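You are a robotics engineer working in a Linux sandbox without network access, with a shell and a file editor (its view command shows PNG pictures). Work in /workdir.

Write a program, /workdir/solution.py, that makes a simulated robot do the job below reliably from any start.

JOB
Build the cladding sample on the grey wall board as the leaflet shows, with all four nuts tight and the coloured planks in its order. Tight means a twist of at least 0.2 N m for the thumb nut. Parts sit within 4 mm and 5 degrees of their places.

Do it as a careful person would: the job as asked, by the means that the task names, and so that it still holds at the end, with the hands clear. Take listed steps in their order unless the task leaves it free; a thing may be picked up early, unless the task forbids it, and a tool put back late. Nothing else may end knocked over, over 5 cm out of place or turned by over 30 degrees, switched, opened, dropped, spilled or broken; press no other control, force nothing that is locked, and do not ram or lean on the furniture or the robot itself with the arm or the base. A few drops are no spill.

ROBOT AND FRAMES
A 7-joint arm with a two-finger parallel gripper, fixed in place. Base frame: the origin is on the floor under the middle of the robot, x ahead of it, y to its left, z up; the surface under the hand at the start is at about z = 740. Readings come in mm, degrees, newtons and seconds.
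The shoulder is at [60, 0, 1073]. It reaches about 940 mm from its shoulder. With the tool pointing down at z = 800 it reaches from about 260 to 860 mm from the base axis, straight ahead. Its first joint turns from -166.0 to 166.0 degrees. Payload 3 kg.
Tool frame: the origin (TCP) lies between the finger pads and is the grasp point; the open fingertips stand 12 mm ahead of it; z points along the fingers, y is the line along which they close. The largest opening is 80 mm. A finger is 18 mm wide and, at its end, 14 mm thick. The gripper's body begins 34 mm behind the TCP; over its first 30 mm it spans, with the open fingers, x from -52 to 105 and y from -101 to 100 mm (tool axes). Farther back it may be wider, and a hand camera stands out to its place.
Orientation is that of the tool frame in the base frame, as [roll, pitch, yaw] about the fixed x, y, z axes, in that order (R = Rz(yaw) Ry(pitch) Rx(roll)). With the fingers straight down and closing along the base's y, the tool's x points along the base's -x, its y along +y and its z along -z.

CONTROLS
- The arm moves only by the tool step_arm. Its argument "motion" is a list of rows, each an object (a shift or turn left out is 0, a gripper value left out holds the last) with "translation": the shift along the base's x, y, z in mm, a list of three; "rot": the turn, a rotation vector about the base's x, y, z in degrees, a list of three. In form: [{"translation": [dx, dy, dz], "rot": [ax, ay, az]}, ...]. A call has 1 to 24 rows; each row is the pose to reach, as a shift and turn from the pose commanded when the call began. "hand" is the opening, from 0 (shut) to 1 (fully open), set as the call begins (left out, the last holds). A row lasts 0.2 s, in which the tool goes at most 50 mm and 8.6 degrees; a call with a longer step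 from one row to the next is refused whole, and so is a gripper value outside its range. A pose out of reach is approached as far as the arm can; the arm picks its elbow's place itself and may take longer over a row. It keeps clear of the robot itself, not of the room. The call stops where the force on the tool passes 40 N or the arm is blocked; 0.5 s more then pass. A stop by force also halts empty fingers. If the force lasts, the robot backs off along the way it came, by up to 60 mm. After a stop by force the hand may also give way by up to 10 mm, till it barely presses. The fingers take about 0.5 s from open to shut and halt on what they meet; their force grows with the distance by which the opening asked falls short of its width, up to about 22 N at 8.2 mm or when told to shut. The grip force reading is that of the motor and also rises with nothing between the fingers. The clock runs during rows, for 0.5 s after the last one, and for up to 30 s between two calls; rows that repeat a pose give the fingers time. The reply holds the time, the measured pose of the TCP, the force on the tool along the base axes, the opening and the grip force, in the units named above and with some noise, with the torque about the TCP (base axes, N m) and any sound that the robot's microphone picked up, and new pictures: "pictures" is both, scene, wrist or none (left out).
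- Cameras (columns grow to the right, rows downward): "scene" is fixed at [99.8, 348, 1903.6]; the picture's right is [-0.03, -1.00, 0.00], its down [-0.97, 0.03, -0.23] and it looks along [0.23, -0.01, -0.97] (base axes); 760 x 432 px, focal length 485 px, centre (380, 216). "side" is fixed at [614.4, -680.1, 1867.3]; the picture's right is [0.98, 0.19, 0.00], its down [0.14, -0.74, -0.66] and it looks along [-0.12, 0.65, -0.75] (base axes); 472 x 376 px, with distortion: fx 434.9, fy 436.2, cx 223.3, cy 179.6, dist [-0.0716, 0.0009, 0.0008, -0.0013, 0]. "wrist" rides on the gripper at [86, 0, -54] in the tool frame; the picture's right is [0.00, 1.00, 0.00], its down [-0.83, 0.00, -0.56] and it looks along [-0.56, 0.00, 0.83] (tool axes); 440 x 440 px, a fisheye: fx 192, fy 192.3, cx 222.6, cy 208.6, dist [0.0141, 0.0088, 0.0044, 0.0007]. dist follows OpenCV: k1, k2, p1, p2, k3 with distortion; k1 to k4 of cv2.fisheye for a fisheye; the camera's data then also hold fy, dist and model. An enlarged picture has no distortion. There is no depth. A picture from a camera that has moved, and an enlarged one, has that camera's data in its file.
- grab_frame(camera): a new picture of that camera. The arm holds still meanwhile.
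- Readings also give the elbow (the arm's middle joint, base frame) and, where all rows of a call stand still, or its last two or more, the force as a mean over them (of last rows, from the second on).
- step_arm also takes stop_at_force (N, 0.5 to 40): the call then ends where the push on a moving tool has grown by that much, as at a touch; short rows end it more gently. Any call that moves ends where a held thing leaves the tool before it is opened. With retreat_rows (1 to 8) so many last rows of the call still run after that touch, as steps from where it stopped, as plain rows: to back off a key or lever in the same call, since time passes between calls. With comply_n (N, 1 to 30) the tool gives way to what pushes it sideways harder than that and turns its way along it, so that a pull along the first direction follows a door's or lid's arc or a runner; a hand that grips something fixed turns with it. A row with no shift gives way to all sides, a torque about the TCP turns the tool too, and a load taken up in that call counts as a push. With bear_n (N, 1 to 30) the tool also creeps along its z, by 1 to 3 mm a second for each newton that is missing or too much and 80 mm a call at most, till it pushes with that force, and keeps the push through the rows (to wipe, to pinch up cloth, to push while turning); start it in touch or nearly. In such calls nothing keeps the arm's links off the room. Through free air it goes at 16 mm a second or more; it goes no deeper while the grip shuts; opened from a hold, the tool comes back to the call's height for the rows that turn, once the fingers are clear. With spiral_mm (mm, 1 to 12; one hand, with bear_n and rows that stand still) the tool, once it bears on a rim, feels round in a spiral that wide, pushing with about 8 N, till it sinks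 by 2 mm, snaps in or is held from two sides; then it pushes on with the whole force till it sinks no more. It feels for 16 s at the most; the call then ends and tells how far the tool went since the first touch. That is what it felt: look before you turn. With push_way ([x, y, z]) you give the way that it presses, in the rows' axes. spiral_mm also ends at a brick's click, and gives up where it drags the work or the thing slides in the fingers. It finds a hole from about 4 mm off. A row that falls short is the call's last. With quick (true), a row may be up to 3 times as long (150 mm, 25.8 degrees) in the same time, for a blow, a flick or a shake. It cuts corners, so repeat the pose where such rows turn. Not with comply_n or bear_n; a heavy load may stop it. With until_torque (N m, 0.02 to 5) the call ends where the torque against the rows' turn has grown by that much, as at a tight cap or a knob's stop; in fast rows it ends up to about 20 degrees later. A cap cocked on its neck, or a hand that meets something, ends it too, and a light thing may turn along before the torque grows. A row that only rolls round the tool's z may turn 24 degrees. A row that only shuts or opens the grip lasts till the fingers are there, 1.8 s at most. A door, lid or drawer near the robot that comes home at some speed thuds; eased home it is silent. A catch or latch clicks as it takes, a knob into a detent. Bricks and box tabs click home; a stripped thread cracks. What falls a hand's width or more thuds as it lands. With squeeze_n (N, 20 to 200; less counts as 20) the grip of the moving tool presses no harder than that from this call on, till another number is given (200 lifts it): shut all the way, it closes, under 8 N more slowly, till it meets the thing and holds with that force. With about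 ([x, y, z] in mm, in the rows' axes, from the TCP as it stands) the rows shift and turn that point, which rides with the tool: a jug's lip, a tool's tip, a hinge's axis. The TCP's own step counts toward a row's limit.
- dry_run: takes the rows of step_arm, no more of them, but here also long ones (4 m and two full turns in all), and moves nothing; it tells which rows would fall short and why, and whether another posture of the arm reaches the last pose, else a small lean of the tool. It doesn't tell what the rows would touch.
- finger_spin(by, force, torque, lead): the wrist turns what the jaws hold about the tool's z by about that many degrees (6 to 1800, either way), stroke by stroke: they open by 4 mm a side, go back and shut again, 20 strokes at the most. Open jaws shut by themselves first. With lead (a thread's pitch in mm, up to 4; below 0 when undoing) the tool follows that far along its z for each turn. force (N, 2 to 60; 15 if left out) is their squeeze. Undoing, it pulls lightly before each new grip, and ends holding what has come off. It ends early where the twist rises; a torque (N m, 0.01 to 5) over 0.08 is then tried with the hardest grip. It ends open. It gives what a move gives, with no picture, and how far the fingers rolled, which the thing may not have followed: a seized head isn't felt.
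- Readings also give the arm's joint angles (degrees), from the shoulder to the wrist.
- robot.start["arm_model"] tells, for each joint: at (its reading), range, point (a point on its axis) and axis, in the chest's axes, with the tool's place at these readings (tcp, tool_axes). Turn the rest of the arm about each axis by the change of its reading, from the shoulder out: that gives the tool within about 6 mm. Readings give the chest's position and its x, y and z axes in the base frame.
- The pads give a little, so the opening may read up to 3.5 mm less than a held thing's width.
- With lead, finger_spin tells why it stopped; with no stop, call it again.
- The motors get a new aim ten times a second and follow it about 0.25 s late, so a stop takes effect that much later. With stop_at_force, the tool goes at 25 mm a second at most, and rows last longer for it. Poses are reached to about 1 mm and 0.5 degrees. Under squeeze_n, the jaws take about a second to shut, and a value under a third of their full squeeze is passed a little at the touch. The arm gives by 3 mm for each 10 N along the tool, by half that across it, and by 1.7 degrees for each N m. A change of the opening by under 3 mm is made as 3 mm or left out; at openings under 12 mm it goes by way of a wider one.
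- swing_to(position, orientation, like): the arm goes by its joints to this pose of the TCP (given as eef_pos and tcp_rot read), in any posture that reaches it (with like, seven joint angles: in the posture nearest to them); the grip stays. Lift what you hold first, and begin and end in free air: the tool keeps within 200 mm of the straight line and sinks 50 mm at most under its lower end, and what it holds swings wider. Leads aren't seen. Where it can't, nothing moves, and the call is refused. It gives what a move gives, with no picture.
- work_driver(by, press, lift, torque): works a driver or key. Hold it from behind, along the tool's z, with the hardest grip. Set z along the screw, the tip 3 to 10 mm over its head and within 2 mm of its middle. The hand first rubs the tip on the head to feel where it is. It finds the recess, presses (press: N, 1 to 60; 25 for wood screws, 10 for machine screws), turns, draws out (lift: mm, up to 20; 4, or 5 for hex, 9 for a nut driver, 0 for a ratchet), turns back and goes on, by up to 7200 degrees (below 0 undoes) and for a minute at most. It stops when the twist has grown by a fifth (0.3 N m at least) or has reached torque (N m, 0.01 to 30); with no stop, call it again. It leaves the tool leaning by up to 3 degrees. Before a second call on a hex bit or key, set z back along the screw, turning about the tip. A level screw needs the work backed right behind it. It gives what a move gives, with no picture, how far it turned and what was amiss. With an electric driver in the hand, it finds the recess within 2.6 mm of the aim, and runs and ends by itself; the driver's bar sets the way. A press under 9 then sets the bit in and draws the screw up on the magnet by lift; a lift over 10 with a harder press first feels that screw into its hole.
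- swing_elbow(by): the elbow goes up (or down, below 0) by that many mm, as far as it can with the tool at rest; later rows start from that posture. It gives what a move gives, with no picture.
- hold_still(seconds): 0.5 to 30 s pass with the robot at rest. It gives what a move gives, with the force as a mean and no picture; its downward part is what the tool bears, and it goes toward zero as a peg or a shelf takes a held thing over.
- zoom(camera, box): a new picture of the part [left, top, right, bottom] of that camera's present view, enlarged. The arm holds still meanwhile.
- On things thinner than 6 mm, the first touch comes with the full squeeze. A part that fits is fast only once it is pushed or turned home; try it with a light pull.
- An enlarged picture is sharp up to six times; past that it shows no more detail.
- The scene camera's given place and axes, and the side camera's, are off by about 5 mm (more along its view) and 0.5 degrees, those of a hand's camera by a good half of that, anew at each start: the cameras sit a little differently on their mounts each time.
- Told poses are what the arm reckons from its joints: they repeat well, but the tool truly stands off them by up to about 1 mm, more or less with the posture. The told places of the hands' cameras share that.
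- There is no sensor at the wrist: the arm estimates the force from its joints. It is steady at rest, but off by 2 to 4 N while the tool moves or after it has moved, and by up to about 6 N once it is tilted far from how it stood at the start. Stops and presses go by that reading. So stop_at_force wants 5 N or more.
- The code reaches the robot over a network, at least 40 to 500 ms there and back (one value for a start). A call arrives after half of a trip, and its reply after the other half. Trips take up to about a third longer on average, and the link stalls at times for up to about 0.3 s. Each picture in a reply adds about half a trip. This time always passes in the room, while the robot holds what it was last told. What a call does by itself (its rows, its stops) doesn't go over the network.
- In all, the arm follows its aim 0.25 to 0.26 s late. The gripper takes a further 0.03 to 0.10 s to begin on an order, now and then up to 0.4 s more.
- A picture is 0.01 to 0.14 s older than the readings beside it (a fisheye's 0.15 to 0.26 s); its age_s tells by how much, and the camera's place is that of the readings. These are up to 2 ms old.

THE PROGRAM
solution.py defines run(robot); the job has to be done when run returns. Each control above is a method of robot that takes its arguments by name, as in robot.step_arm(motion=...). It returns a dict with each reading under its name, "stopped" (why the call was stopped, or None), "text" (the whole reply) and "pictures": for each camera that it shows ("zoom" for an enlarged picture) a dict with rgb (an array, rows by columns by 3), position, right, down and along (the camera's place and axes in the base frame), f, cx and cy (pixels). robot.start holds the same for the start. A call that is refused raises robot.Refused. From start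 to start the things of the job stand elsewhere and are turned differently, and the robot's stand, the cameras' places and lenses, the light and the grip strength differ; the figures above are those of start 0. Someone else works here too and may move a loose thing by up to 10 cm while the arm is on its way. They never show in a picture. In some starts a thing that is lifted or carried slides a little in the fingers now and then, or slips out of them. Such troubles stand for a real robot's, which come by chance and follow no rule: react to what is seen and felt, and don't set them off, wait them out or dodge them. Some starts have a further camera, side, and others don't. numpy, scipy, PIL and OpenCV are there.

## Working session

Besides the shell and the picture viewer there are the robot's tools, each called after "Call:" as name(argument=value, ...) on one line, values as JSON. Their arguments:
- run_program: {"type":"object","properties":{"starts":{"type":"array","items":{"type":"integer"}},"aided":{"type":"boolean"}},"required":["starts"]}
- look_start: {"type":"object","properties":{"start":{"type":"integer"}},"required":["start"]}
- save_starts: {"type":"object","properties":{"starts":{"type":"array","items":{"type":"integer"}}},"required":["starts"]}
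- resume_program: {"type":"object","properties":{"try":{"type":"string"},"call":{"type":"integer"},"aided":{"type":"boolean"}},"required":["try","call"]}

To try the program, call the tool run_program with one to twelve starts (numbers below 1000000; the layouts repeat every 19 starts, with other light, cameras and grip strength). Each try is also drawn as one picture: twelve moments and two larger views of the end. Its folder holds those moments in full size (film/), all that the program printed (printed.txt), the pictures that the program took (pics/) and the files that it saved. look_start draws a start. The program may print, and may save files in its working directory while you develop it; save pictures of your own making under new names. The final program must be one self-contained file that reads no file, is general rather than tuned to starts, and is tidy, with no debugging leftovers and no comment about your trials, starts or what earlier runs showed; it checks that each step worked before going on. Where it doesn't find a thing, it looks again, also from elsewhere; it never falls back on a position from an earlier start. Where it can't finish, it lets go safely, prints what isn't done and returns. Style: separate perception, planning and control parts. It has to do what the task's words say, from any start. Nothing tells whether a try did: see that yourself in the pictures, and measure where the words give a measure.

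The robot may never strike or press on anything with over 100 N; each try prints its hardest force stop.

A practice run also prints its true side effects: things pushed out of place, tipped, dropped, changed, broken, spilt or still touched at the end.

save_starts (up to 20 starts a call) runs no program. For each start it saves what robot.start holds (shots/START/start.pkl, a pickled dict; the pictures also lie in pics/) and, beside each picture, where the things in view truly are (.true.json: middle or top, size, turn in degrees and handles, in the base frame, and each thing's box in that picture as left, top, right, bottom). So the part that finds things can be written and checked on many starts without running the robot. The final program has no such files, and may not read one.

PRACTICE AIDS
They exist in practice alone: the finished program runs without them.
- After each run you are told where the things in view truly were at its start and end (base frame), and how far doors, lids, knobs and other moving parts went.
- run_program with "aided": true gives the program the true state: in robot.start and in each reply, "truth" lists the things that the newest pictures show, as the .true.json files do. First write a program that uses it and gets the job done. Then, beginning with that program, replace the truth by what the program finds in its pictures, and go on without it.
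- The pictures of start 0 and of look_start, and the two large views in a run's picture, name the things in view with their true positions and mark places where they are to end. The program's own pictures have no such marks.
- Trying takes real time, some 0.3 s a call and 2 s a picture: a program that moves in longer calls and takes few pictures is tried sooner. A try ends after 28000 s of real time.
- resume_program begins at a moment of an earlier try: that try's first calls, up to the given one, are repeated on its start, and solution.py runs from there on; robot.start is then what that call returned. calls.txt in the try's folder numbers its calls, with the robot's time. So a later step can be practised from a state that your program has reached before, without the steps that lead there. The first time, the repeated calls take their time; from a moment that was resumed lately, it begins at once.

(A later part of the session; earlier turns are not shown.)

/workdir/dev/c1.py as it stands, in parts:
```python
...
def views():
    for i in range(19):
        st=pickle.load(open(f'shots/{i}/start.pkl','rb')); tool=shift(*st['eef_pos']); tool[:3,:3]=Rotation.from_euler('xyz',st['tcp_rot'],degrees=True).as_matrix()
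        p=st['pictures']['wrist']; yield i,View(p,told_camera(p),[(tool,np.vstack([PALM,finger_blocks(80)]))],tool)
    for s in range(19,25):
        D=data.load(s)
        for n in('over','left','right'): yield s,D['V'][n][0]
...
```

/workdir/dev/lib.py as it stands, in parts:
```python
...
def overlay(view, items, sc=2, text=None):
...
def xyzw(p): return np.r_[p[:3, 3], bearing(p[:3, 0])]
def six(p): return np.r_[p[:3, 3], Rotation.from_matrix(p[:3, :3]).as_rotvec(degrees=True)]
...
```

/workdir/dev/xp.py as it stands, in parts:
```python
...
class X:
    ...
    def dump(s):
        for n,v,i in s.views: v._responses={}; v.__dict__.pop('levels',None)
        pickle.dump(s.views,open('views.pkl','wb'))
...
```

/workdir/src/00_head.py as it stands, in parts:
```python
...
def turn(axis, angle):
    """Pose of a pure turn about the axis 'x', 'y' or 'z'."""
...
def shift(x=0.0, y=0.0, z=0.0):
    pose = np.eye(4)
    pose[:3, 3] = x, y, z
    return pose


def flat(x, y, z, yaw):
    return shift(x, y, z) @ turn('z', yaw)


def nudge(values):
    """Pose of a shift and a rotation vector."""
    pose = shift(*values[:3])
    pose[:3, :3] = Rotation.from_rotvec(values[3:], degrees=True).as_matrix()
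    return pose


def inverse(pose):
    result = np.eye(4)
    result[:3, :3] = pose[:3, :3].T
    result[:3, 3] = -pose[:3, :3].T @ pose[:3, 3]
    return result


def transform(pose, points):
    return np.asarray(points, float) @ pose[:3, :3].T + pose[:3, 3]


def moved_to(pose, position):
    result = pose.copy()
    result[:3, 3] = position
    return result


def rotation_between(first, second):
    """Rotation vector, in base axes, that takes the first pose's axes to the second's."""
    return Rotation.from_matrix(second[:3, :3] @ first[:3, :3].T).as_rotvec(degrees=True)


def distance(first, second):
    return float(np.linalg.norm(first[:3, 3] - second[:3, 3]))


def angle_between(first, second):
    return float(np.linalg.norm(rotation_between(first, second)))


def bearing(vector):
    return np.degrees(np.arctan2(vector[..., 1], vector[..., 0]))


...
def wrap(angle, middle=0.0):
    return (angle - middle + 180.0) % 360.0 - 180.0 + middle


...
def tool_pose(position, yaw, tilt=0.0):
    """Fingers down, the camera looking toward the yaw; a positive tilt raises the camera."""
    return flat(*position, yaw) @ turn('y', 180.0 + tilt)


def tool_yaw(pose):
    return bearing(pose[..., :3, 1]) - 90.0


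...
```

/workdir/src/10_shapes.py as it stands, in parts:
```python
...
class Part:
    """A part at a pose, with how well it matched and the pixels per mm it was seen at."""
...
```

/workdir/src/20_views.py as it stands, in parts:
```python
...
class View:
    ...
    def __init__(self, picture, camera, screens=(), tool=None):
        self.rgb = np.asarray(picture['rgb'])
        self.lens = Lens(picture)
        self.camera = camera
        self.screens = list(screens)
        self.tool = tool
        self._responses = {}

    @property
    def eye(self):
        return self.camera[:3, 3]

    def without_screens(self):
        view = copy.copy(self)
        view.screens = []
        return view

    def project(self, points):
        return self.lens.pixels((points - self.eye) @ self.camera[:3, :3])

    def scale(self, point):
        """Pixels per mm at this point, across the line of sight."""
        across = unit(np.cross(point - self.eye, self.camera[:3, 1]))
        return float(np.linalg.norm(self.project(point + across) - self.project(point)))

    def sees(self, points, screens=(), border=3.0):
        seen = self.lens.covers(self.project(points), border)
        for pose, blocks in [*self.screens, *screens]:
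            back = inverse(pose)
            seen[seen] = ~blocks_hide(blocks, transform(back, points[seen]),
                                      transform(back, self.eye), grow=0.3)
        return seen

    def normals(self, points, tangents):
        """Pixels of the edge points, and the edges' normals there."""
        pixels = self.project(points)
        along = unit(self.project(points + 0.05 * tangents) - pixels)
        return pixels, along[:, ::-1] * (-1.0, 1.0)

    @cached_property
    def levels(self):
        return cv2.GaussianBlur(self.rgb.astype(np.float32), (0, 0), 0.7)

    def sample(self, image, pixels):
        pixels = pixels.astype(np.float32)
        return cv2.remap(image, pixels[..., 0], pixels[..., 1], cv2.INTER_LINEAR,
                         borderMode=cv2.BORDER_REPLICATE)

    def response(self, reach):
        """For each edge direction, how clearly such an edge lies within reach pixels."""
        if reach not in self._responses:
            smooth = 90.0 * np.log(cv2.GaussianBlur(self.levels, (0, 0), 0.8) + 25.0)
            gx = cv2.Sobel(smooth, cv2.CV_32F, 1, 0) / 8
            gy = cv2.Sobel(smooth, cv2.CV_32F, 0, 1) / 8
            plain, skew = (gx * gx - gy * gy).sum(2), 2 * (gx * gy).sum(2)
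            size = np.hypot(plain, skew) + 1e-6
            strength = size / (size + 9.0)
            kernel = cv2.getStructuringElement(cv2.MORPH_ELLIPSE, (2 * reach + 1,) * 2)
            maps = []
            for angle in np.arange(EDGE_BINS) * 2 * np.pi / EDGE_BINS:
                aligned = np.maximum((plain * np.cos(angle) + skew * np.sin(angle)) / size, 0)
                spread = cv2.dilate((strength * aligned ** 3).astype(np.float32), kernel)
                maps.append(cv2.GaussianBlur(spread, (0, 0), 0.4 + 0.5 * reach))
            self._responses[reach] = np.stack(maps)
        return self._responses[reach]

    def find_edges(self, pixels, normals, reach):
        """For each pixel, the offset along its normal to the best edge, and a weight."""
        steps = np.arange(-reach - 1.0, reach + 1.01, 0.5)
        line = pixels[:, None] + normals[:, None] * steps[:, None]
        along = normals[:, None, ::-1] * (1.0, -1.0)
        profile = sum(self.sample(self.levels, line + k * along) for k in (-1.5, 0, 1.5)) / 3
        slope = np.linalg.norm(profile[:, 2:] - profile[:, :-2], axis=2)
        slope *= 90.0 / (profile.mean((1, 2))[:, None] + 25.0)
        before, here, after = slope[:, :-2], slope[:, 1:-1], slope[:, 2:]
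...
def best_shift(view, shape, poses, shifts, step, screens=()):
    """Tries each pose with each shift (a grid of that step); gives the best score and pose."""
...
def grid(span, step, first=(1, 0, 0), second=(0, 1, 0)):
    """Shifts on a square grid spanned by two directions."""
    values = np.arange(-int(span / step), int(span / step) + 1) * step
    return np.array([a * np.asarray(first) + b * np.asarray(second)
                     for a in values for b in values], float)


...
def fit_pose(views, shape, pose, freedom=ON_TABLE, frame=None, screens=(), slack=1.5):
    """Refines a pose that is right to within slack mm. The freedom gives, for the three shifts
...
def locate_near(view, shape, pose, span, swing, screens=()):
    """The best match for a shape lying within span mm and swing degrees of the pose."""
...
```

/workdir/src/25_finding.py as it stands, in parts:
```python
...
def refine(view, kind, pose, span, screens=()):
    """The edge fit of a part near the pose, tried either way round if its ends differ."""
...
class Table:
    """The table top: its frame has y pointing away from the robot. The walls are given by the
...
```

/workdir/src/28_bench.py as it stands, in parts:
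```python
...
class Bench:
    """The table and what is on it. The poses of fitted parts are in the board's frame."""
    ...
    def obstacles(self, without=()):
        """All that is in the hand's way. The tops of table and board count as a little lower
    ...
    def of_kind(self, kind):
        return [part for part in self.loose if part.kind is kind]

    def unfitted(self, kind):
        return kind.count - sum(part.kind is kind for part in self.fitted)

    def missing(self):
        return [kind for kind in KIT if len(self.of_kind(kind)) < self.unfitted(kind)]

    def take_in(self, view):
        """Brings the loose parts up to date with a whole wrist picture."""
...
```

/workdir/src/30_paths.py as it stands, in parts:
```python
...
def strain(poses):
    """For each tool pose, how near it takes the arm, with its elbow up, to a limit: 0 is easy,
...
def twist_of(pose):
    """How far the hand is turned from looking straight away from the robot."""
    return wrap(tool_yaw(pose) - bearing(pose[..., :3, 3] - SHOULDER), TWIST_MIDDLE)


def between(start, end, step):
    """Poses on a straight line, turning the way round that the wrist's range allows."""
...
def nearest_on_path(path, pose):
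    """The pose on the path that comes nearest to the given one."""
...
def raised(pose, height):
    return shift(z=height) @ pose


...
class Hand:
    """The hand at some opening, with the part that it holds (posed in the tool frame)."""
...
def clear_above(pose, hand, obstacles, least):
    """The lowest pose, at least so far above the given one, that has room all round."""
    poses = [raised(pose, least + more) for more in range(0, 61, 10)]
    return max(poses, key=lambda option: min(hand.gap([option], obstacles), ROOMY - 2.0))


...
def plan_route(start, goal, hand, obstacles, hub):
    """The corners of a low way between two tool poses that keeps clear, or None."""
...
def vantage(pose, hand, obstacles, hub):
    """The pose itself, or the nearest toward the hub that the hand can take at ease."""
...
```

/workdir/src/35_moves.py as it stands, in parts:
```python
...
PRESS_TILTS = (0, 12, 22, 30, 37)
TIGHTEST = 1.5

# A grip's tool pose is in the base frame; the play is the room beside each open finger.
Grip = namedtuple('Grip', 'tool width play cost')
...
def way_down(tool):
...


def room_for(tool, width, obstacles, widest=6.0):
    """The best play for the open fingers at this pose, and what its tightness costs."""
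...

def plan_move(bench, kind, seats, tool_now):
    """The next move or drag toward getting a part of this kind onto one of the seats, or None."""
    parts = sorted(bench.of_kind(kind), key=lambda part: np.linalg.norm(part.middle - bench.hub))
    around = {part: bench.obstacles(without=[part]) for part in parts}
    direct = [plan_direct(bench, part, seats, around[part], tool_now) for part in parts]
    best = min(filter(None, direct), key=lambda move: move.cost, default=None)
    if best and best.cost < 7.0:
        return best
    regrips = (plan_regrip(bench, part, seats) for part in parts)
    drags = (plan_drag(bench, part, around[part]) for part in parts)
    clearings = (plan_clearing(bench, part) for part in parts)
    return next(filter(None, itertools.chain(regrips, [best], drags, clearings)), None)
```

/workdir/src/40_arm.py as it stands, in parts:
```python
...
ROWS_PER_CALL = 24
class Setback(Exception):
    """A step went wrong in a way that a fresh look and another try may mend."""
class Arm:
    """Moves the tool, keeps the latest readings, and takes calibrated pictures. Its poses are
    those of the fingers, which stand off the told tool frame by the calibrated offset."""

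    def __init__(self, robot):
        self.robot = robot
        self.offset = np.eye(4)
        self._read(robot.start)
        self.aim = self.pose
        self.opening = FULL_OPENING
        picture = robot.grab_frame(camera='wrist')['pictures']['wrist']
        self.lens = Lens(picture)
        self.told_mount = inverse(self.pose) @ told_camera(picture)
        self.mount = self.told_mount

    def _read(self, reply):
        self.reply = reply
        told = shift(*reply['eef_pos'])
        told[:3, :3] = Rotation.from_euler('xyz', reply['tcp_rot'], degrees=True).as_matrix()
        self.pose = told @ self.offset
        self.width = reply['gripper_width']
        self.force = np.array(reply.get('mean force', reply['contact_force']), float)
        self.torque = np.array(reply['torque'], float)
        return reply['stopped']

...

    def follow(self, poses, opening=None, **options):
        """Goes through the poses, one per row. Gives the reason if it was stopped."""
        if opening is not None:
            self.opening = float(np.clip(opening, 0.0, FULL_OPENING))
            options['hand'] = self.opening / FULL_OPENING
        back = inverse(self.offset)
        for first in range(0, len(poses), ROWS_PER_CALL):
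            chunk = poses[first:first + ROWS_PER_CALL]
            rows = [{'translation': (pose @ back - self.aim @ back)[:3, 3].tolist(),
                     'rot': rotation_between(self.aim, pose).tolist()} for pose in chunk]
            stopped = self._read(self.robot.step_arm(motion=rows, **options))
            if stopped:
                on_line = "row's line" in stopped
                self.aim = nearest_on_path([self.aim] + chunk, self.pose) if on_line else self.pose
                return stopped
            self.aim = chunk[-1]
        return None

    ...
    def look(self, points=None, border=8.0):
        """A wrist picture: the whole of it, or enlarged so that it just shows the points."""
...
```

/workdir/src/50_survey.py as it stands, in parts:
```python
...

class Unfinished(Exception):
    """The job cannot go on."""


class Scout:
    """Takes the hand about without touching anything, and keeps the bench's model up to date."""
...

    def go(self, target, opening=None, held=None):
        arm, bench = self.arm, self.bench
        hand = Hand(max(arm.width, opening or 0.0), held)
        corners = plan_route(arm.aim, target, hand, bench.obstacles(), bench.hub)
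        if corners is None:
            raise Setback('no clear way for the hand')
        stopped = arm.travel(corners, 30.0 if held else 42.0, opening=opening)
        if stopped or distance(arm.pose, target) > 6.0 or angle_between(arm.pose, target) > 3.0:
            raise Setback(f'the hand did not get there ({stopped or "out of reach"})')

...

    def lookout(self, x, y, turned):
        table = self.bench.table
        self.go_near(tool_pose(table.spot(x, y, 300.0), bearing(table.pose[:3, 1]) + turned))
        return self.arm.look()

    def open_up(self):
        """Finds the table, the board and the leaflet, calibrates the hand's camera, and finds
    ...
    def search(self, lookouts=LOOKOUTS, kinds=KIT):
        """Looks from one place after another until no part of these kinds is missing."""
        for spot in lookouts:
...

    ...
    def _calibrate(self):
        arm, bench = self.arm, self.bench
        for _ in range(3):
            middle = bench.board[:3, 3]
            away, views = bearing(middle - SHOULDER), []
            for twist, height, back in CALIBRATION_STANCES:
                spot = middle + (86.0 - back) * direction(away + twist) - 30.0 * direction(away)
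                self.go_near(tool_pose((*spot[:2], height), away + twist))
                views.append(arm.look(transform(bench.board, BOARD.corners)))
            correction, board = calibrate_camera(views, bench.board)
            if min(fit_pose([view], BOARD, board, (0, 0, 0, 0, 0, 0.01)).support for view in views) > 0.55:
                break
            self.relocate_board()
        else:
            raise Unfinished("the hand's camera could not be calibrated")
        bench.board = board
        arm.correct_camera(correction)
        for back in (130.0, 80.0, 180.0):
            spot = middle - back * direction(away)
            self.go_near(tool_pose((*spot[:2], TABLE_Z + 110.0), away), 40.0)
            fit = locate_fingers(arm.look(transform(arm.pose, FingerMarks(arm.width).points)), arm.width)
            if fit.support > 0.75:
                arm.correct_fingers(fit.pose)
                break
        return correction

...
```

```bash
cd /workdir; python3 - <<'E'
p='src/40_arm.py'; s=open(p).read()
s=s.replace('''        self.opening = FULL_OPENING
        picture''','''        self.opening = FULL_OPENING
        self.held = None
        picture''')
s=s.replace('''    those of the fingers, which stand off the told tool frame by the calibrated offset."""''','''    those of the fingers, which stand off the told tool frame by the calibrated offset. The
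    part that it holds, if any, is posed in the tool frame."""''')
a=s.index('    def follow'); b=s.index('    def look')
s=s[:a]+'''    @property
    def hand(self):
        return Hand(self.width, self.held)

    def follow(self, poses, opening=None, **options):
        """Goes through the poses, one per row. Gives the reason if it was stopped."""
        if opening is not None:
            options['hand'] = float(np.clip(opening / FULL_OPENING, 0.0, 1.0))
        back = inverse(self.offset)
        for first in range(0, len(poses), ROWS_PER_CALL):
            chunk, width = poses[first:first + ROWS_PER_CALL], self.width
            rows = [{'translation': (pose @ back - self.aim @ back)[:3, 3].tolist(),
                     'rot': rotation_between(self.aim, pose).tolist()} for pose in chunk]
            stopped = self._read(self.robot.step_arm(motion=rows, **options))
            if stopped and "row's line" in stopped:
                self.aim = nearest_on_path([self.aim] + chunk, self.pose)
            else:
                self.aim = self.pose if stopped or 'bear_n' in options else chunk[-1]
            if self.held and self.width < 0.4 * width:
                name, self.held = self.held.kind.name, None
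                raise Setback(f'the {name} slipped out of the fingers')
            if stopped:
                return stopped
        return None

    def move(self, target, step=40.0, **options):
        """A straight move, with at most step mm per row."""
        return self.follow(between(self.aim, target, step), **options)

    def travel(self, corners, step=40.0, **options):
        """Goes through free air, pausing at each corner."""
        poses = [pose for start, end in zip([self.aim] + corners, corners)
                 for pose in between(start, end, step) + [end]]
        stopped = self.follow(poses, **options)
        self.trim(1.0 if distance(self.pose, self.aim) + angle_between(self.pose, self.aim) > 3.0 else 0.3)
        return stopped

    def trim(self, part=1.0):
        """Makes later moves allow for this part of what the tool stands off its aim by."""
        error = part * np.r_[(self.pose - self.aim)[:3, 3], rotation_between(self.aim, self.pose)]
        self.aim = moved_to(nudge(error) @ self.aim, self.aim[:3, 3] + error[:3])

    def feel(self, target, force, step=5.0):
        """A slow straight move that ends at a touch. As the force is only estimated, a touch
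        counts when a second push gets no farther. Gives whether there was one."""
        for _ in range(6):
            before = self.pose
            if not self.move(target, step, stop_at_force=force):
                return False
            if distance(before, self.pose) < 1.5:
                break
        return True

    def set_opening(self, opening):
        if opening > 0.0:
            self.held = None
        self.follow([self.aim] * 3, opening)

'''+s[b:]
s=s.replace("        self.opening = FULL_OPENING\n","")
s=s.replace('''        self.force = np.array(reply.get('mean force', reply['contact_force']), float)
        self.torque = np.array(reply['torque'], float)
''','')
open(p,'w').write(s)

p='src/50_survey.py'; s=open(p).read()
a=s.index('    def go(self'); b=s.index('    def lookout')
s=s[:a]+'''    def go(self, target, opening=None):
        """Goes round all that is known to be in the way. An empty hand takes the given opening."""
        arm, bench = self.arm, self.bench
        opening = None if arm.held else opening
        hand = Hand(max(arm.width, opening or 0.0), arm.held)
        corners = plan_route(arm.aim, target, hand, bench.obstacles(), bench.hub)
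        if corners is None:
            raise Setback('there is no clear way for the hand')
        stopped = arm.travel(corners, 30.0 if arm.held else 42.0, opening=opening)
        if stopped or distance(arm.pose, target) > 6.0 or angle_between(arm.pose, target) > 3.0:
            raise Setback(f'the hand did not get there ({stopped or "out of reach"})')

    def go_near(self, pose, opening=FULL_OPENING):
        hand = Hand(opening, self.arm.held)
        self.go(vantage(pose, hand, self.bench.obstacles(), self.bench.hub), opening)

'''+s[b:]
s+='''
    def inspect(self, part):
        """Looks closely at a loose part under the hand, and at its neighbours. Gives the part
        as it now lies, or None if it is not there."""
        arm, bench = self.arm, self.bench
        bench.take_in(arm.look())
        near = [other for other in bench.of_kind(part.kind) if np.linalg.norm(other.middle - part.middle) < 25.0]
        if not near:
            return None
        part = near[0]
        view = arm.look(transform(part.pose, part.kind.shape.corners), border=14.0)
        screens = bench.screens() + [other.solid for other in bench.loose if other is not part]
        fit = refine(view, part.kind, part.pose, 6.0, screens)
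        if fit.support < LEAST_SUPPORT:
            bench.loose.remove(part)
            return None
        part.pose, part.detail = fit.pose, view.scale(part.middle)
        return part

    def sight_board(self, view, screens):
        """The board's pose as this view shows it, with the error that the arm has here; or None."""
        bench, assembly = self.bench, self.bench.assembly()
        fit = fit_pose([view], assembly, bench.board, NEAR_LEVEL, screens=screens)
        if fit.support < 0.6:
            guess = locate_near(view, assembly, bench.board, 16.0, 5.0, screens)
            other = fit_pose([view], assembly, guess, NEAR_LEVEL, screens=screens, slack=2.5)
            fit = other if other.support > fit.support + 0.05 else fit
        if fit.support < LEAST_SUPPORT:
            return None
        bench.board = raised(fit.pose, TABLE_Z + BOARD_THICKNESS - fit.pose[2, 3])
        return fit.pose

    def look_at_seat(self, kind, seat):
        """A close view of a seat on the board, and of the part in the hand."""
        arm = self.arm
        corners = kind.shape.corners
        around = transform(self.bench.board @ seat, np.vstack([corners, grid(45.0, 45.0)]))
        held = transform(arm.pose @ arm.held.pose, corners) if arm.held else around
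        return arm.look(np.vstack([around, held]))

    def measure_on_board(self, parts, freedom):
        """Fits of the parts (posed in the board's frame, the first one under the hand) to a close
        view, given in the board's frame."""
        bench = self.bench
        view = self.look_at_seat(parts[0].kind, parts[0].pose)
        solids = {part: (bench.board @ part.pose, part.kind.shape.hull) for part in parts + bench.fitted}
        board = self.sight_board(view, [solids[part] for part in parts if part not in bench.fitted])
        if board is None:
            raise Setback('the board is not where it was')
        fits = [fit_pose([view], part.kind.shape, board @ part.pose, freedom, slack=2.5,
                         screens=[solid for other, solid in solids.items() if other is not part])
                for part in parts]
        return [fit._replace(pose=inverse(board) @ fit.pose) for fit in fits]
'''
s=s.replace('''

class Unfinished''','''LEAST_SUPPORT = 0.42
NEAR_LEVEL = (4.0, 4.0, 0.5, 0.0, 0.0, 1.0)


class Unfinished''',1)
open(p,'w').write(s)

p='src/20_views.py'; s=open(p).read()
s=s.rstrip()+'''


def locate_in_hand(view, held):
    """Where the held part sits in the tool frame, after it may have slid or swung between the
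    fingers."""
    shape, tool = held.kind.shape, view.tool
    swings = np.linspace(-30.0, 30.0, 2 * int(shape.radius / 7.0) + 1)
    poses = [tool @ shift(z=5.0) @ turn('y', swing) @ shift(z=-5.0) @ held.pose for swing in swings]
    slid = best_shift(view, shape, poses, grid(14.0, 2.0, tool[:3, 0], tool[:3, 2]), 2.0)[1]
    fits = [fit_pose([view], shape, guess, (3.0, 0.5, 3.0, 0.5, 5.0, 0.5), tool, slack=2.0)
            for guess in (tool @ held.pose, slid)]
    fit = fits[fits[1].support > fits[0].support + 0.03]
    return fit._replace(pose=inverse(tool) @ fit.pose)
'''
open(p,'w').write(s)

p='src/35_moves.py'; s=open(p).read()
s+='''

def plan_strokes(axis, obstacles):
    """The yaws, from first to last, between which the hand can best turn a nut clockwise."""
    yaws = bearing(axis - SHOULDER) + np.arange(160.0, -71.0, -10.0)
    tools = [tool_pose(axis, yaw) for yaw in yaws]
    free = [load <= 0.9 and Hand(NUT_OPENING).gap([tool], obstacles) > 2.0
            for tool, load in zip(tools, strain(tools))]
    runs, count = ndimage.label(free)
    if not count:
        return None
    longest = yaws[runs == 1 + np.argmax(np.bincount(runs)[1:])]
    spare = max(0.0, longest[0] - longest[-1] - 180.0) / 2
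    return longest[0] - spare, longest[-1] + spare
'''
s=s.replace("TIGHTEST = 1.5\n","TIGHTEST = 1.5\nNUT_OPENING = 32.0\n")
open(p,'w').write(s)
E
cat > src/38_seats.py <<'E'


# ======================================================================================
# Planning: where the parts belong
# ======================================================================================

NUT_SEAT_Z = 14.0


def _spanning(first, second, height):
    """The pose midway between two points, with its x running from the first to the second."""
    return flat(*((first + second) / 2)[:2], height, bearing(second - first))


def _fitted_points(bench, kind, point):
    return [transform(part.pose, point) for part in bench.fitted if part.kind is kind]


def all_seats(bench, kind, order):
    """The seats for a kind of part in the board's frame, true to the parts that carry it."""
    if kind is PADS:
        return [flat(i * STUD_X, j * 89.0, 0.0, 90.0 - j * 90.0) for i, j in CORNERS]
    if kind is BRACKETS:
        return [flat(i * STUD_X, j * 75.5, 10.0, 90.0 - j * 90.0) for i, j in CORNERS]
    if kind is NUTS:
        return [shift(i * STUD_X, j * STUD_Y, STUD_HEIGHT) for i, j in CORNERS]
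    if kind is SLABS:
        return [np.eye(4)]
    if kind is RAILS:
        pins = sorted(_fitted_points(bench, BRACKETS, (0.0, -30.5, 40.0)), key=lambda pin: pin[0])
        return [_spanning(*(pin for pin in pins if side * pin[1] > 0), 50.0) for side in (-1, 1)]
    rails = sorted(_fitted_points(bench, RAILS, (0.0, 0.0, 0.0)), key=lambda middle: middle[1])
    return [shift(x=PLANK_PLACES[order.index(kind)]) @ _spanning(*rails, 60.0)]


def open_seats(bench, kind, order):
    return [seat for seat in all_seats(bench, kind, order)
            if not any(part.kind is kind and distance(part.pose, seat) < 25.0 for part in bench.fitted)]
E
cat > src/60_handling.py <<'E'


# ======================================================================================
# Control: taking parts, seating them, and screwing nuts down
# ======================================================================================

HOVER = 70.0
TOUCH, GENTLE_TOUCH = 10.0, 7.0
# Offsets along the board's x and y for one try after another at a part's pins or notches.
SEATING_TRIES = [(0, 0), (0, 0), (1, 0), (-1, 0), (0, 1), (0, -1)]


class Handler:
    """Carries out planned moves, checking each stage of them."""

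    def __init__(self, scout):
        self.scout, self.arm, self.bench = scout, scout.arm, scout.bench

    def hover_over(self, grip):
        hand = Hand(grip.width + 2 * grip.play)
        self.scout.go(clear_above(grip.tool, hand, self.bench.obstacles(), HOVER), hand.opening)

    def rise(self, least=HOVER):
        """Goes straight up until there is room all round."""
        arm = self.arm
        least = min(least, HIGHEST - arm.aim[2, 3])
        target = clear_above(arm.aim, arm.hand, self.bench.obstacles(), least)
        if arm.feel(raised(arm.aim, min(least, 12.0)), 2 * TOUCH) or arm.travel([target], 20.0):
            raise Setback('the hand is caught')

    def take(self, move):
        arm, grip, part = self.arm, move.grip, move.part
        self._come_down(grip.tool, 25.0)
        if arm.feel(grip.tool, TOUCH) and distance(arm.pose, grip.tool) > 2.5:
            raise Setback(f'the fingers struck something on their way to the {part.kind.name}')
        arm.set_opening(0.0)
        if not -4.5 < arm.width - grip.width < 3.0:
            arm.set_opening(grip.width + 2 * grip.play)
            raise Setback(f'the fingers did not close on the {part.kind.name}')
        self.bench.loose.remove(part)
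        arm.held = Part(part.kind, inverse(grip.tool) @ part.pose)
        self.rise(25.0)

    def drag(self, drag):
        arm, tool = self.arm, drag.grip.tool
        self._come_down(tool, 15.0)
        if not arm.feel(raised(tool, -8.0), GENTLE_TOUCH, 2.0) or distance(arm.pose, tool) > 5.0:
            raise Setback(f'the fingers did not find the top of the {drag.part.kind.name}')
        start = arm.pose
        arm.follow([arm.aim] * 4 + between(arm.aim, shift(*drag.slide) @ arm.aim, 8.0),
                   bear_n=9.0, push_way=[0.0, 0.0, -1.0])
        drag.part.pose = shift(*(arm.pose - start)[:2, 3]) @ drag.part.pose
        self.rise()
        self.scout.inspect(drag.part)

    def set_down(self, target):
        """Puts the held part on the table."""
        arm, kind = self.arm, self.arm.held.kind
        self._carry_over(target, 25.0)
        fit = locate_in_hand(arm.look(transform(arm.pose @ arm.held.pose, kind.shape.corners)), arm.held)
        if fit.support > LEAST_SUPPORT:
            arm.held.pose = fit.pose
        upright = target @ inverse(arm.held.pose)
        if strain([upright])[0] < 1.0 and arm.hand.gap([upright], self.bench.obstacles()) > 1.0:
            arm.travel([raised(upright, 20.0)], 10.0)
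        lowest = transform(arm.aim @ arm.held.pose, kind.shape.corners)[:, 2].min()
        arm.feel(raised(arm.aim, TABLE_Z - lowest - 2.0), GENTLE_TOUCH, 3.0)
        part = Part(kind, target)
        self.let_go()
        self.bench.loose.append(part)
        self.rise()
        self.scout.inspect(part)

    def let_go(self):
        arm = self.arm
        play = room_for(arm.pose, arm.width + 1.0, self.bench.obstacles(), 4.5)[0]
        arm.set_opening(arm.width + 1.0 + 2 * play)

    def seat(self, seat):
        """Lowers the held part onto its seat, which is given in the board's frame."""
        arm, kind = self.arm, self.arm.held.kind
        for offset in SEATING_TRIES:
            self._carry_over(self.bench.board @ seat, kind.entry + 20.0)
            goal = self._sight(shift(*offset) @ seat)
            self._come_down(goal, kind.entry + 4.0)
            arm.feel(raised(goal, -2.0), GENTLE_TOUCH, 2.0)
            if arm.pose[2, 3] < goal[2, 3] + 2.5:
                return
            arm.travel([raised(goal, kind.entry + 8.0)], 8.0)
        raise Setback(f'the {kind.name} does not go onto its seat')

    def leave_seated(self, seat):
        """Lets go of the part on its seat, and checks from above that it lies there."""
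        part = Part(self.arm.held.kind, seat)
        self.let_go()
        self.bench.fitted.append(part)
        self.rise()
        fit, = self.scout.measure_on_board([part], (3.0, 3.0, 1.0, 1.0, 1.0, 3.0))
        if fit.support > LEAST_SUPPORT and distance(fit.pose, seat) < 3.0 and angle_between(fit.pose, seat) < 3.5:
            part.pose = flat(*fit.pose[:2, 3], seat[2, 3], bearing(fit.pose[:3, 0]))
            return
        self.bench.fitted.remove(part)
        raise Setback(f'the {part.kind.name} does not lie on its seat')

    def _carry_over(self, target, height):
        arm = self.arm
        tool = target @ inverse(arm.held.pose)
        self.scout.go(clear_above(tool, arm.hand, self.bench.obstacles(), height))

    def _sight(self, seat):
        """The tool's pose that puts the held part on the seat, from one view of them both."""
        arm, held = self.arm, self.arm.held
        view = self.scout.look_at_seat(held.kind, seat)
        fit = locate_in_hand(view, held)
        if fit.support < LEAST_SUPPORT:
            raise Setback(f'the {held.kind.name} cannot be made out between the fingers')
        held.pose = fit.pose
        board = self.scout.sight_board(view, [(view.tool @ held.pose, held.kind.shape.hull)])
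        if board is None:
            raise Setback('the board is not where it was')
        goal = board @ seat @ inverse(held.pose)
        if strain([goal])[0] > 1.0 or Hand(arm.width).gap(way_down(goal), self.bench.obstacles()) < 0.0:
            raise Setback(f'the {held.kind.name} has slid too far between the fingers')
        return goal

    def _come_down(self, tool, height):
        """Comes to so high over the tool pose from straight above, and trims the aim there."""
        arm = self.arm
        above = raised(tool, arm.aim[2, 3] - tool[2, 3])
        poses = between(arm.aim, above, 5.0) + between(above, raised(tool, height), 5.0)
        if arm.follow(poses, stop_at_force=TOUCH) and arm.feel(poses[-1], TOUCH):
            raise Setback('the hand struck something on its way down')
        arm.trim()


class NutDriver:
    """Screws a nut down its stud with the fingers, stroke by stroke."""

    GRIP_HEIGHT = 22.0
    TIGHT = 0.26

    def __init__(self, scout, stud):
        self.scout, self.arm, self.bench = scout, scout.arm, scout.bench
        self.nut = Part(NUTS, stud.copy())
        self.axis = (self.bench.board @ stud)[:3, 3]
        lowest = transform(self.bench.board, (*stud[:2, 3], NUT_SEAT_Z + self.GRIP_HEIGHT))
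        yaws = plan_strokes(lowest, self.bench.obstacles())
        if yaws is None or yaws[0] - yaws[1] < 40.0:
            raise Setback('there is no room to turn the nut')
        self.first, self.last = yaws

    def starting_seat(self):
        """The nut's pose on top of the stud with the hand at the start of a stroke."""
        held = tool_pose(self.axis, self.first) @ self.arm.held.pose
        return inverse(self.bench.board) @ flat(*self.axis, bearing(held[:3, 0]))

    def start(self):
        """Turns the held nut onto the thread while bearing on it."""
        arm = self.arm
        before, middle = arm.pose, (arm.aim @ arm.held.pose)[:3, 3]
        turns = np.linspace(0.0, self.last - self.first, int((self.first - self.last) / TURN_PER_ROW) + 2)
        arm.follow([flat(*middle, angle) @ shift(*-middle) @ arm.aim for angle in turns], bear_n=6.0)
        self.axis = (arm.pose @ arm.held.pose)[:3, 3]
        arm.set_opening(NUT_OPENING)

    def run_down(self):
        """Spins the nut until it is nearly on the bracket."""
        per_stroke = STUD_PITCH * (self.first - self.last) / 360.0
        stalls = 0
        while stalls < 3:
            before = self.nut.pose[2, 3]
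            left = self._measure() - NUT_SEAT_Z
            if left < 0.6 + per_stroke:
                return
            stalls += self.nut.pose[2, 3] > before - 0.3
            for _ in range(min(6, int((left - 0.6) / per_stroke))):
                self._swing(self.first, NUT_OPENING)
                self.axis[2] -= per_stroke
                self._swing(self.last, 0.0)
            self.arm.set_opening(NUT_OPENING)
        raise Setback('the nut does not run down its stud')

    def tighten(self):
        """Turns slowly until the nut has twice stood firm against a twist beyond the one asked."""
        arm, firm = self.arm, 0
        for _ in range(int(1500.0 / (self.first - self.last)) + 4):
            self._swing(self.first, NUT_OPENING)
            arm.set_opening(0.0)
            stopped = arm.move(tool_pose(self._grip_point(), self.last), until_torque=self.TIGHT + 0.06 * firm)
            arm.set_opening(NUT_OPENING)
            firm += bool(stopped)
            if firm == 2:
                return
        if not firm:
            raise Setback('the nut does not get tight')

    def _grip_point(self):
        return self.axis + self.GRIP_HEIGHT * UP

    def _swing(self, yaw, opening):
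        """Gives the fingers time to open or shut, then turns the hand quickly to the yaw."""
        arm = self.arm
        now = wrap(tool_yaw(arm.aim), (self.first + self.last) / 2)
        yaws = np.linspace(now, yaw, int(abs(yaw - now) / 20.0) + 2)[1:]
        poses = [arm.aim] * 2 + [tool_pose(self._grip_point(), angle) for angle in yaws]
        if arm.follow(poses + poses[-1:], opening, quick=True):
            raise Setback('the hand was stopped while turning the nut')

    def _measure(self):
        """The nut's height over the board."""
        fit, = self.scout.measure_on_board([self.nut], (0.3, 0.3, 4.0, 0.0, 0.0, 0.0))
        if fit.support < LEAST_SUPPORT:
            raise Setback('the nut is not on its stud')
        self.nut.pose[2, 3] = fit.pose[2, 3]
        self.axis[2] = (self.bench.board @ self.nut.pose)[2, 3]
        return fit.pose[2, 3]
E
cat > src/70_job.py <<'E'


# ======================================================================================
# The job
# ======================================================================================

TRIES_PER_PART = 14


class Job:
    """Takes the leaflet's steps in their order."""

    def __init__(self, robot):
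        self.arm = Arm(robot)
        self.scout = Scout(self.arm)
        self.order = self.handler = self.bench = None

    def do(self):
        self.order = self.scout.open_up()
        self.bench, self.handler = self.scout.bench, Handler(self.scout)
        self.build()

    def build(self):
        for kind in [PADS, BRACKETS, NUTS, SLABS, RAILS, *self.order]:
            while self.bench.unfitted(kind):
                self._fit_one(kind)
        self.scout.go_near(tool_pose((*self.bench.hub[:2], 1030.0), bearing(self.bench.hub - SHOULDER)))

    def _fit_one(self, kind):
        wanted = self.bench.unfitted(kind)
        for _ in range(TRIES_PER_PART):
            try:
                self._advance(kind)
            except Setback as setback:
                self._recover(setback)
            if self.bench.unfitted(kind) < wanted:
                return
        raise Unfinished(f'a {kind.name} could not be fitted')

    def _plan(self, kind):
        if not self.bench.of_kind(kind):
            self.scout.search(kinds=[kind])
        if not self.bench.of_kind(kind):
            raise Unfinished(f'a {kind.name} cannot be found')
        move = plan_move(self.bench, kind, open_seats(self.bench, kind, self.order), self.arm.aim)
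        if move is None:
            raise Unfinished(f'a {kind.name} lies where the hand cannot get at it')
        return move

    def _approach(self, kind):
        """The next move, planned from a close look at its part, with the hand over that part."""
        move, seen = self._plan(kind), []
        for _ in range(6):
            self.handler.hover_over(move.grip)
            part = self.scout.inspect(move.part)
            former, move = move, self._plan(kind)
            if move.part is part:
                if distance(move.grip.tool, former.grip.tool) < 20.0 and angle_between(move.grip.tool, former.grip.tool) < 10.0 or part.kind in seen:
                    self.handler.hover_over(move.grip)
                    return move
                seen.append(part.kind)
        raise Setback(f'no {kind.name} was found where it was expected')

    def _advance(self, kind):
        handler, move = self.handler, self._approach(kind)
        if isinstance(move, Drag):
            handler.drag(move)
            return
        handler.take(move)
        if move.seat is None:
            handler.set_down(move.target)
        elif kind is NUTS:
            self._screw_on(move.seat)
        else:
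            seat = inverse(self.bench.board) @ move.target
            handler.seat(seat)
            handler.leave_seated(seat)

    def _screw_on(self, stud):
        driver = NutDriver(self.scout, stud)
        self.handler.seat(driver.starting_seat())
        driver.start()
        driver.run_down()
        driver.tighten()
        nut = Part(NUTS, moved_to(stud, (*stud[:2, 3], NUT_SEAT_Z)))
        self.bench.fitted.append(nut)
        self.handler.rise()
        bracket = min((part for part in self.bench.fitted if part.kind is BRACKETS),
                      key=lambda part: distance(part.pose, stud))
        fit, _ = self.scout.measure_on_board([bracket, nut], (1.0, 1.0, 0.5, 0.0, 0.0, 2.0))
        if fit.support > LEAST_SUPPORT:
            bracket.pose = flat(*fit.pose[:2, 3], bracket.pose[2, 3], bearing(fit.pose[:3, 0]))

    def _recover(self, setback):
        raise Unfinished(str(setback))


def run(robot):
    Job(robot).do()
E
cat > dev/spy.py <<'E'
"""dev wrapper: logs calls, fits and states"""
import lib, traceback
from lib import *
class Rob:
    def __init__(s,r,n=0): s.r=r; s.n=n; s.start=r.start; s.Refused=r.Refused; s.t=r.start['time']
    def __getattr__(s,name):
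        f=getattr(s.r,name)
        def g(**k):
            s.n+=1; rep=f(**k); s.t=rep.get('time',s.t)
            if name not in('zoom','grab_frame'):
                o={a:(round(b,2) if isinstance(b,float) else b) for a,b in k.items() if a!='motion'}
                log(' .%d %s %d %s p%s w%.1f F%s T%.2f %s %s'%(s.n,'' if name=='step_arm' else name,len(k.get('motion',[])),o or '',rep['eef_pos'],rep['gripper_width'],rep['contact_force'],rep['torque'][2],rep['stopped'] and rep['stopped'][:110] or '',rep.get('sound') or ''),f='calls.log')
            return rep
        return g
R=[None]
def log(m,f=None):
    for n in (['calls.log'] if f else ['calls.log','events.log']): open(n,'a').write(('' if f else '[%d %.0fs] '%(R[0].n,R[0].t))+m+'\n')
def f2(v): return ' '.join('%.1f'%x for x in v)
def wrapf(obj,name,after):
    old=getattr(obj,name)
    def new(*a,**k):
        t0=time.process_time(); r=old(*a,**k); after(r,time.process_time()-t0,*a,**k); return r
    setattr(obj,name,new)
def tilt(t): return np.degrees(np.arccos(-t[2,2]))*np.sign(t[2,0])
last={}
def keep(tag,view,items):
    import copy
    n='v%04d_%s'%(R[0].n,tag); cv2.imwrite(n+'.jpg',overlay(view,items,sc=1,text=n)[:,:,::-1],[1,92])
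    v=copy.copy(view); v._responses={}; v.__dict__.pop('levels',None); pickle.dump((v,[(getattr(i[0],'members',None) and 'G' or [k.name for k in KIT+[WALL_BOARD] if k.shape is i[0]][0],i[1]) for i in items]),open(n+'.pkl','wb'))
def state(job):
    b=job.scout.bench; a=job.arm; P=lambda p:p and (p.kind.name,p.pose,p.match,p.detail)
    return dict(table=(b.table.pose,b.table.half,b.table.walls),board=b.board,leaflet=b.leaflet,loose=[P(p) for p in b.loose],fitted=[P(p) for p in b.fitted],order=[k.name for k in job.order],arm=(a.told_mount,a.mount,a.offset,a.aim,P(a.held)))
NAMES={k.name:k for k in KIT}
def bench_of(D):
    P=lambda t:Part(NAMES[t[0]],*t[1:])
    return Bench(Table(*D['table']),D['board'],D['leaflet'],[P(t) for t in D['loose']],[P(t) for t in D['fitted']])
def restore(job,D):
    a=job.arm; a.told_mount,a.mount,a.offset,a.aim,h=D['arm']; a.pose=a.pose@a.offset; a.held=h and Part(NAMES[h[0]],*h[1:])
    job.bench=job.scout.bench=bench_of(D); job.order=[NAMES[n] for n in D['order']]; job.handler=Handler(job.scout)
def install():
    def m(r,dt,b,kind,*a):
        if r is None: log('plan none'); return
        log('plan %s %s c%.1f tilt%.0f tw%.0f s%.2f w%.0f p%.1f at %s %s cpu%.1f'%(r.part.kind.name,'DRAG' if isinstance(r,Drag) else 'table' if r.seat is None else 'seat',r.cost,tilt(r.grip.tool),twist_of(r.grip.tool),strain([r.grip.tool])[0],r.grip.width,r.grip.play,f2(xyzw(r.part.pose)),f2(r.slide) if isinstance(r,Drag) else f2(xyzw(r.target)),dt))
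    wrapf(lib,'plan_move',m)
    def h(r,dt,view,held):
        log('inhand %s d[%s] sup%.2f n%d cpu%.1f'%(held.kind.name,f2(six(shift(*-held.middle)@r.pose@inverse(held.pose)@shift(*held.middle))),r.support,r.count,dt)); keep('hand',view,[(held.kind.shape,view.tool@r.pose)])
    wrapf(lib,'locate_in_hand',h)
    def fp(r,dt,views,shape,pose,*a,**k): last['fit']=r; last['pose']=pose; last['view']=views[0]; last['shape']=shape
    wrapf(lib,'fit_pose',fp)
    def rf(r,dt,view,kind,pose,*a):
        if not view.lens.fisheye: log('close %s d[%s] sup%.2f n%d'%(kind.name,f2(xyzw(inverse(pose)@r.pose)),r.support,r.count)); keep('close',view,[(kind.shape,r.pose)])
    wrapf(lib,'refine',rf)
    def sb(r,dt,s,view,screens):
        f=last['fit']; log('board d[%s] sup%.2f n%d cpu%.1f'%(f2(xyzw(inverse(last['pose'])@f.pose)),f.support,f.count,dt))
        if f.support<.55: keep('board',view,[(last['shape'],f.pose)])
    wrapf(Scout,'sight_board',sb)
    def mb(r,dt,s,parts,*a):
        log('onboard '+'; '.join('%s d[%s] z%.1f sup%.2f n%d'%(p.kind.name,f2(six(inverse(p.pose)@f.pose)),f.pose[2,3],f.support,f.count) for p,f in zip(parts,r))); keep('on',last['view'],[(last['shape'],last['fit'].pose)])
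    wrapf(Scout,'measure_on_board',mb)
    def ti(r,dt,b,view): log('take_in cpu%.1f missing %s'%(dt,[k.name for k in b.missing()])); keep('all',view,[(p.kind.shape,p.pose) for p in b.loose])
    wrapf(Bench,'take_in',ti)
    def fe(r,dt,a,target,*_): log('feel %s off[%s] w%.1f'%(r,f2((a.pose-target)[:3,3]),a.width))
    wrapf(Arm,'feel',fe)
    old=Job._advance
    def adv(job,kind):
        pickle.dump(state(job),open('s%04d.pkl'%R[0].n,'wb')); log('ADVANCE '+kind.name); return old(job,kind)
    Job._advance=adv
    old2=Job._recover
    def rec(job,s):
        pickle.dump(state(job),open('s%04d.pkl'%R[0].n,'wb')); log('SETBACK '+str(s)); print('[%d]'%R[0].n,str(s)[:90]); return old2(job,s)
    Job._recover=rec
def main(robot,resume=None):
    install(); n=0
    if resume and robot.start['time']>1: n=int(resume[-8:-4])
    r=R[0]=Rob(robot,n); t0=time.time()
    try:
        if n: job=Job(r); restore(job,pickle.load(open(resume,'rb'))); job.build()
        else: lib.run(r)
    except Exception as e:
        log(traceback.format_exc()); print('EXC',repr(e)[:200])
    print('calls',r.n,'real %.0f cpu %.0f'%(time.time()-t0,time.process_time()))
E
cat > solution.py <<'E'
import sys; sys.path.insert(0,'/workdir/dev')
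import spy
def run(robot): spy.main(robot)
E
python3 -c "
import sys; sys.path.insert(0,'dev'); import spy; spy.install()"; head -5 runs/018_start19/calls.txt
```

```text
1 0.1 s grab_frame
2 1.6 s step_arm
3 1.7 s grab_frame
4 4.3 s step_arm
5 4.4 s grab_frame
```

Call:
run_program(starts=[19,20,21])

```text
start 19: the program ran to its end; ended at 238 s after 146 calls; force stops 0; side effects: none; picture: runs/019_start19/film.png
truly, at the start (base frame, mm): wall board middle [455.0, 371.0, 767.0], turned -45.0 degrees; thermal pad middle [216.0, 516.0, 745.0], turned -14.0 degrees; wall bracket middle [127.0, 456.0, 764.0], turned -12.0 degrees; thermal pad middle [16.0, 616.0, 745.0], turned 151.0 degrees; wall bracket middle [333.0, 703.0, 764.0], turned -177.0 degrees; thermal pad middle [158.0, 725.0, 745.0], turned 119.0 degrees; wall bracket middle [91.0, 656.0, 764.0], turned 29.0 degrees; thermal pad middle [160.0, 585.0, 745.0], turned -117.0 degrees; wall bracket middle [268.0, 600.0, 764.0], turned 40.0 degrees; insulation slab middle [714.0, -63.0, 760.0], turned -116.0 degrees; carrier rail middle [257.0, 458.0, 752.0], turned 47.0 degrees; carrier rail middle [567.0, 203.0, 752.0], turned 48.0 degrees; white plank middle [655.0, 123.0, 750.0], turned -50.0 degrees; green plank middle [476.0, 20.0, 750.0], turned -52.0 degrees; red plank middle [734.0, 201.0, 750.0], turned 149.0 degrees; black plank middle [580.0, 60.0, 750.0], turned -41.0 degrees
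truly, at the end (base frame, mm): wall board middle [455.0, 371.0, 767.0], turned -45.0 degrees; thermal pad middle [454.0, 498.0, 765.0], turned -46.0 degrees; wall bracket middle [127.0, 456.0, 764.0], turned -12.0 degrees; thermal pad middle [581.0, 370.0, 765.0], turned -45.0 degrees; wall bracket middle [333.0, 703.0, 764.0], turned -177.0 degrees; thermal pad middle [454.0, 244.0, 765.0], turned 135.0 degrees; wall bracket middle [91.0, 656.0, 764.0], turned 29.0 degrees; thermal pad middle [328.0, 373.0, 765.0], turned 134.0 degrees; wall bracket middle [369.0, 528.0, 777.0], turned 6.0 degrees; insulation slab middle [714.0, -63.0, 760.0], turned -116.0 degrees; carrier rail middle [257.0, 458.0, 752.0], turned 47.0 degrees; carrier rail middle [567.0, 203.0, 752.0], turned 48.0 degrees; white plank middle [655.0, 123.0, 750.0], turned -50.0 degrees; green plank middle [476.0, 20.0, 750.0], turned -52.0 degrees; red plank middle [734.0, 201.0, 750.0], turned 149.0 degrees; black plank middle [580.0, 60.0, 750.0], turned -41.0 degrees
[146] the bracket slipped out of the fingers
EXC Unfinished('the bracket slipped out of the fingers')
calls 146 real 281 cpu 28

start 20: the program ran to its end; ended at 1029 s after 554 calls; force stops 1, the hardest at 40 N; side effects: none; picture: runs/019_start20/film.png
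truly, at the start (base frame, mm): wall board middle [460.0, 444.0, 767.0], turned -52.0 degrees; thermal pad middle [324.0, 671.0, 745.0], turned -81.0 degrees; wall bracket middle [29.0, 645.0, 764.0], turned -6.0 degrees; thermal pad middle [69.0, 486.0, 745.0], turned 6.0 degrees; wall bracket middle [163.0, 551.0, 764.0], turned -135.0 degrees; thermal pad middle [103.0, 727.0, 745.0], turned 157.0 degrees; wall bracket middle [177.0, 637.0, 764.0], turned -158.0 degrees; thermal pad middle [418.0, 763.0, 745.0], turned -145.0 degrees; wall bracket middle [304.0, 837.0, 764.0], turned 81.0 degrees; insulation slab middle [754.0, 66.0, 760.0], turned 35.0 degrees; carrier rail middle [279.0, 538.0, 752.0], turned 45.0 degrees; carrier rail middle [535.0, 244.0, 752.0], turned 46.0 degrees; white plank middle [657.0, 189.0, 750.0], turned -47.0 degrees; green plank middle [535.0, 94.0, 750.0], turned -49.0 degrees; red plank middle [770.0, 291.0, 750.0], turned -11.0 degrees; black plank middle [611.0, 124.0, 750.0], turned -43.0 degrees
truly, at the end (base frame, mm): wall board middle [464.0, 443.0, 767.0], turned -53.0 degrees; thermal pad middle [480.0, 568.0, 765.0], turned -53.0 degrees; wall bracket middle [578.0, 417.0, 794.0], turned -53.0 degrees; thermal pad middle [589.0, 425.0, 765.0], turned -53.0 degrees; wall bracket middle [459.0, 326.0, 794.0], turned 129.0 degrees; thermal pad middle [339.0, 460.0, 765.0], turned 128.0 degrees; wall bracket middle [350.0, 468.0, 794.0], turned 126.0 degrees; thermal pad middle [448.0, 317.0, 765.0], turned 128.0 degrees; wall bracket middle [469.0, 560.0, 794.0], turned -53.0 degrees; insulation slab middle [754.0, 66.0, 760.0], turned 35.0 degrees; carrier rail middle [279.0, 538.0, 752.0], turned 45.0 degrees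; carrier rail middle [535.0, 244.0, 752.0], turned 46.0 degrees; white plank middle [657.0, 189.0, 750.0], turned -47.0 degrees; green plank middle [535.0, 94.0, 750.0], turned -49.0 degrees; red plank middle [770.0, 291.0, 750.0], turned -11.0 degrees; black plank middle [611.0, 124.0, 750.0], turned -43.0 degrees
[554] the fingers did not close on the slab
EXC Unfinished('the fingers did not close on the slab')
calls 554 real 2006 cpu 44

start 21: the program ran to its end; ended at 61 s after 37 calls; force stops 0; side effects: none; picture: runs/019_start21/film.png
truly, at the start (base frame, mm): wall board middle [474.0, 389.0, 767.0], turned -43.0 degrees; thermal pad middle [224.0, 311.0, 745.0], turned -119.0 degrees; wall bracket middle [73.0, 527.0, 764.0], turned 115.0 degrees; thermal pad middle [237.0, 546.0, 745.0], turned -57.0 degrees; wall bracket middle [311.0, 809.0, 764.0], turned 8.0 degrees; thermal pad middle [344.0, 614.0, 745.0], turned 147.0 degrees; wall bracket middle [153.0, 422.0, 764.0], turned 27.0 degrees; thermal pad middle [297.0, 687.0, 745.0], turned 173.0 degrees; wall bracket middle [162.0, 620.0, 764.0], turned -116.0 degrees; insulation slab middle [707.0, 13.0, 760.0], turned 44.0 degrees; carrier rail middle [335.0, 524.0, 752.0], turned 45.0 degrees; carrier rail middle [556.0, 205.0, 752.0], turned 43.0 degrees; white plank middle [636.0, 126.0, 750.0], turned -39.0 degrees; green plank middle [572.0, 51.0, 750.0], turned -47.0 degrees; red plank middle [829.0, 295.0, 750.0], turned 8.0 degrees; black plank middle [832.0, 11.0, 750.0], turned -144.0 degrees
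truly, at the end (base frame, mm): wall board middle [474.0, 389.0, 767.0], turned -43.0 degrees; thermal pad middle [274.0, 302.0, 745.0], turned -115.0 degrees; wall bracket middle [73.0, 527.0, 764.0], turned 115.0 degrees; thermal pad middle [237.0, 546.0, 745.0], turned -57.0 degrees; wall bracket middle [311.0, 809.0, 764.0], turned 8.0 degrees; thermal pad middle [344.0, 614.0, 745.0], turned 147.0 degrees; wall bracket middle [153.0, 422.0, 764.0], turned 27.0 degrees; thermal pad middle [297.0, 687.0, 745.0], turned 173.0 degrees; wall bracket middle [162.0, 620.0, 764.0], turned -116.0 degrees; insulation slab middle [707.0, 13.0, 760.0], turned 44.0 degrees; carrier rail middle [335.0, 524.0, 752.0], turned 45.0 degrees; carrier rail middle [556.0, 205.0, 752.0], turned 43.0 degrees; white plank middle [636.0, 126.0, 750.0], turned -39.0 degrees; green plank middle [572.0, 51.0, 750.0], turned -47.0 degrees; red plank middle [829.0, 295.0, 750.0], turned 8.0 degrees; black plank middle [832.0, 11.0, 750.0], turned -144.0 degrees
[37] the fingers did not close on the pad
EXC Unfinished('the fingers did not close on the pad')
calls 37 real 70 cpu 14
```

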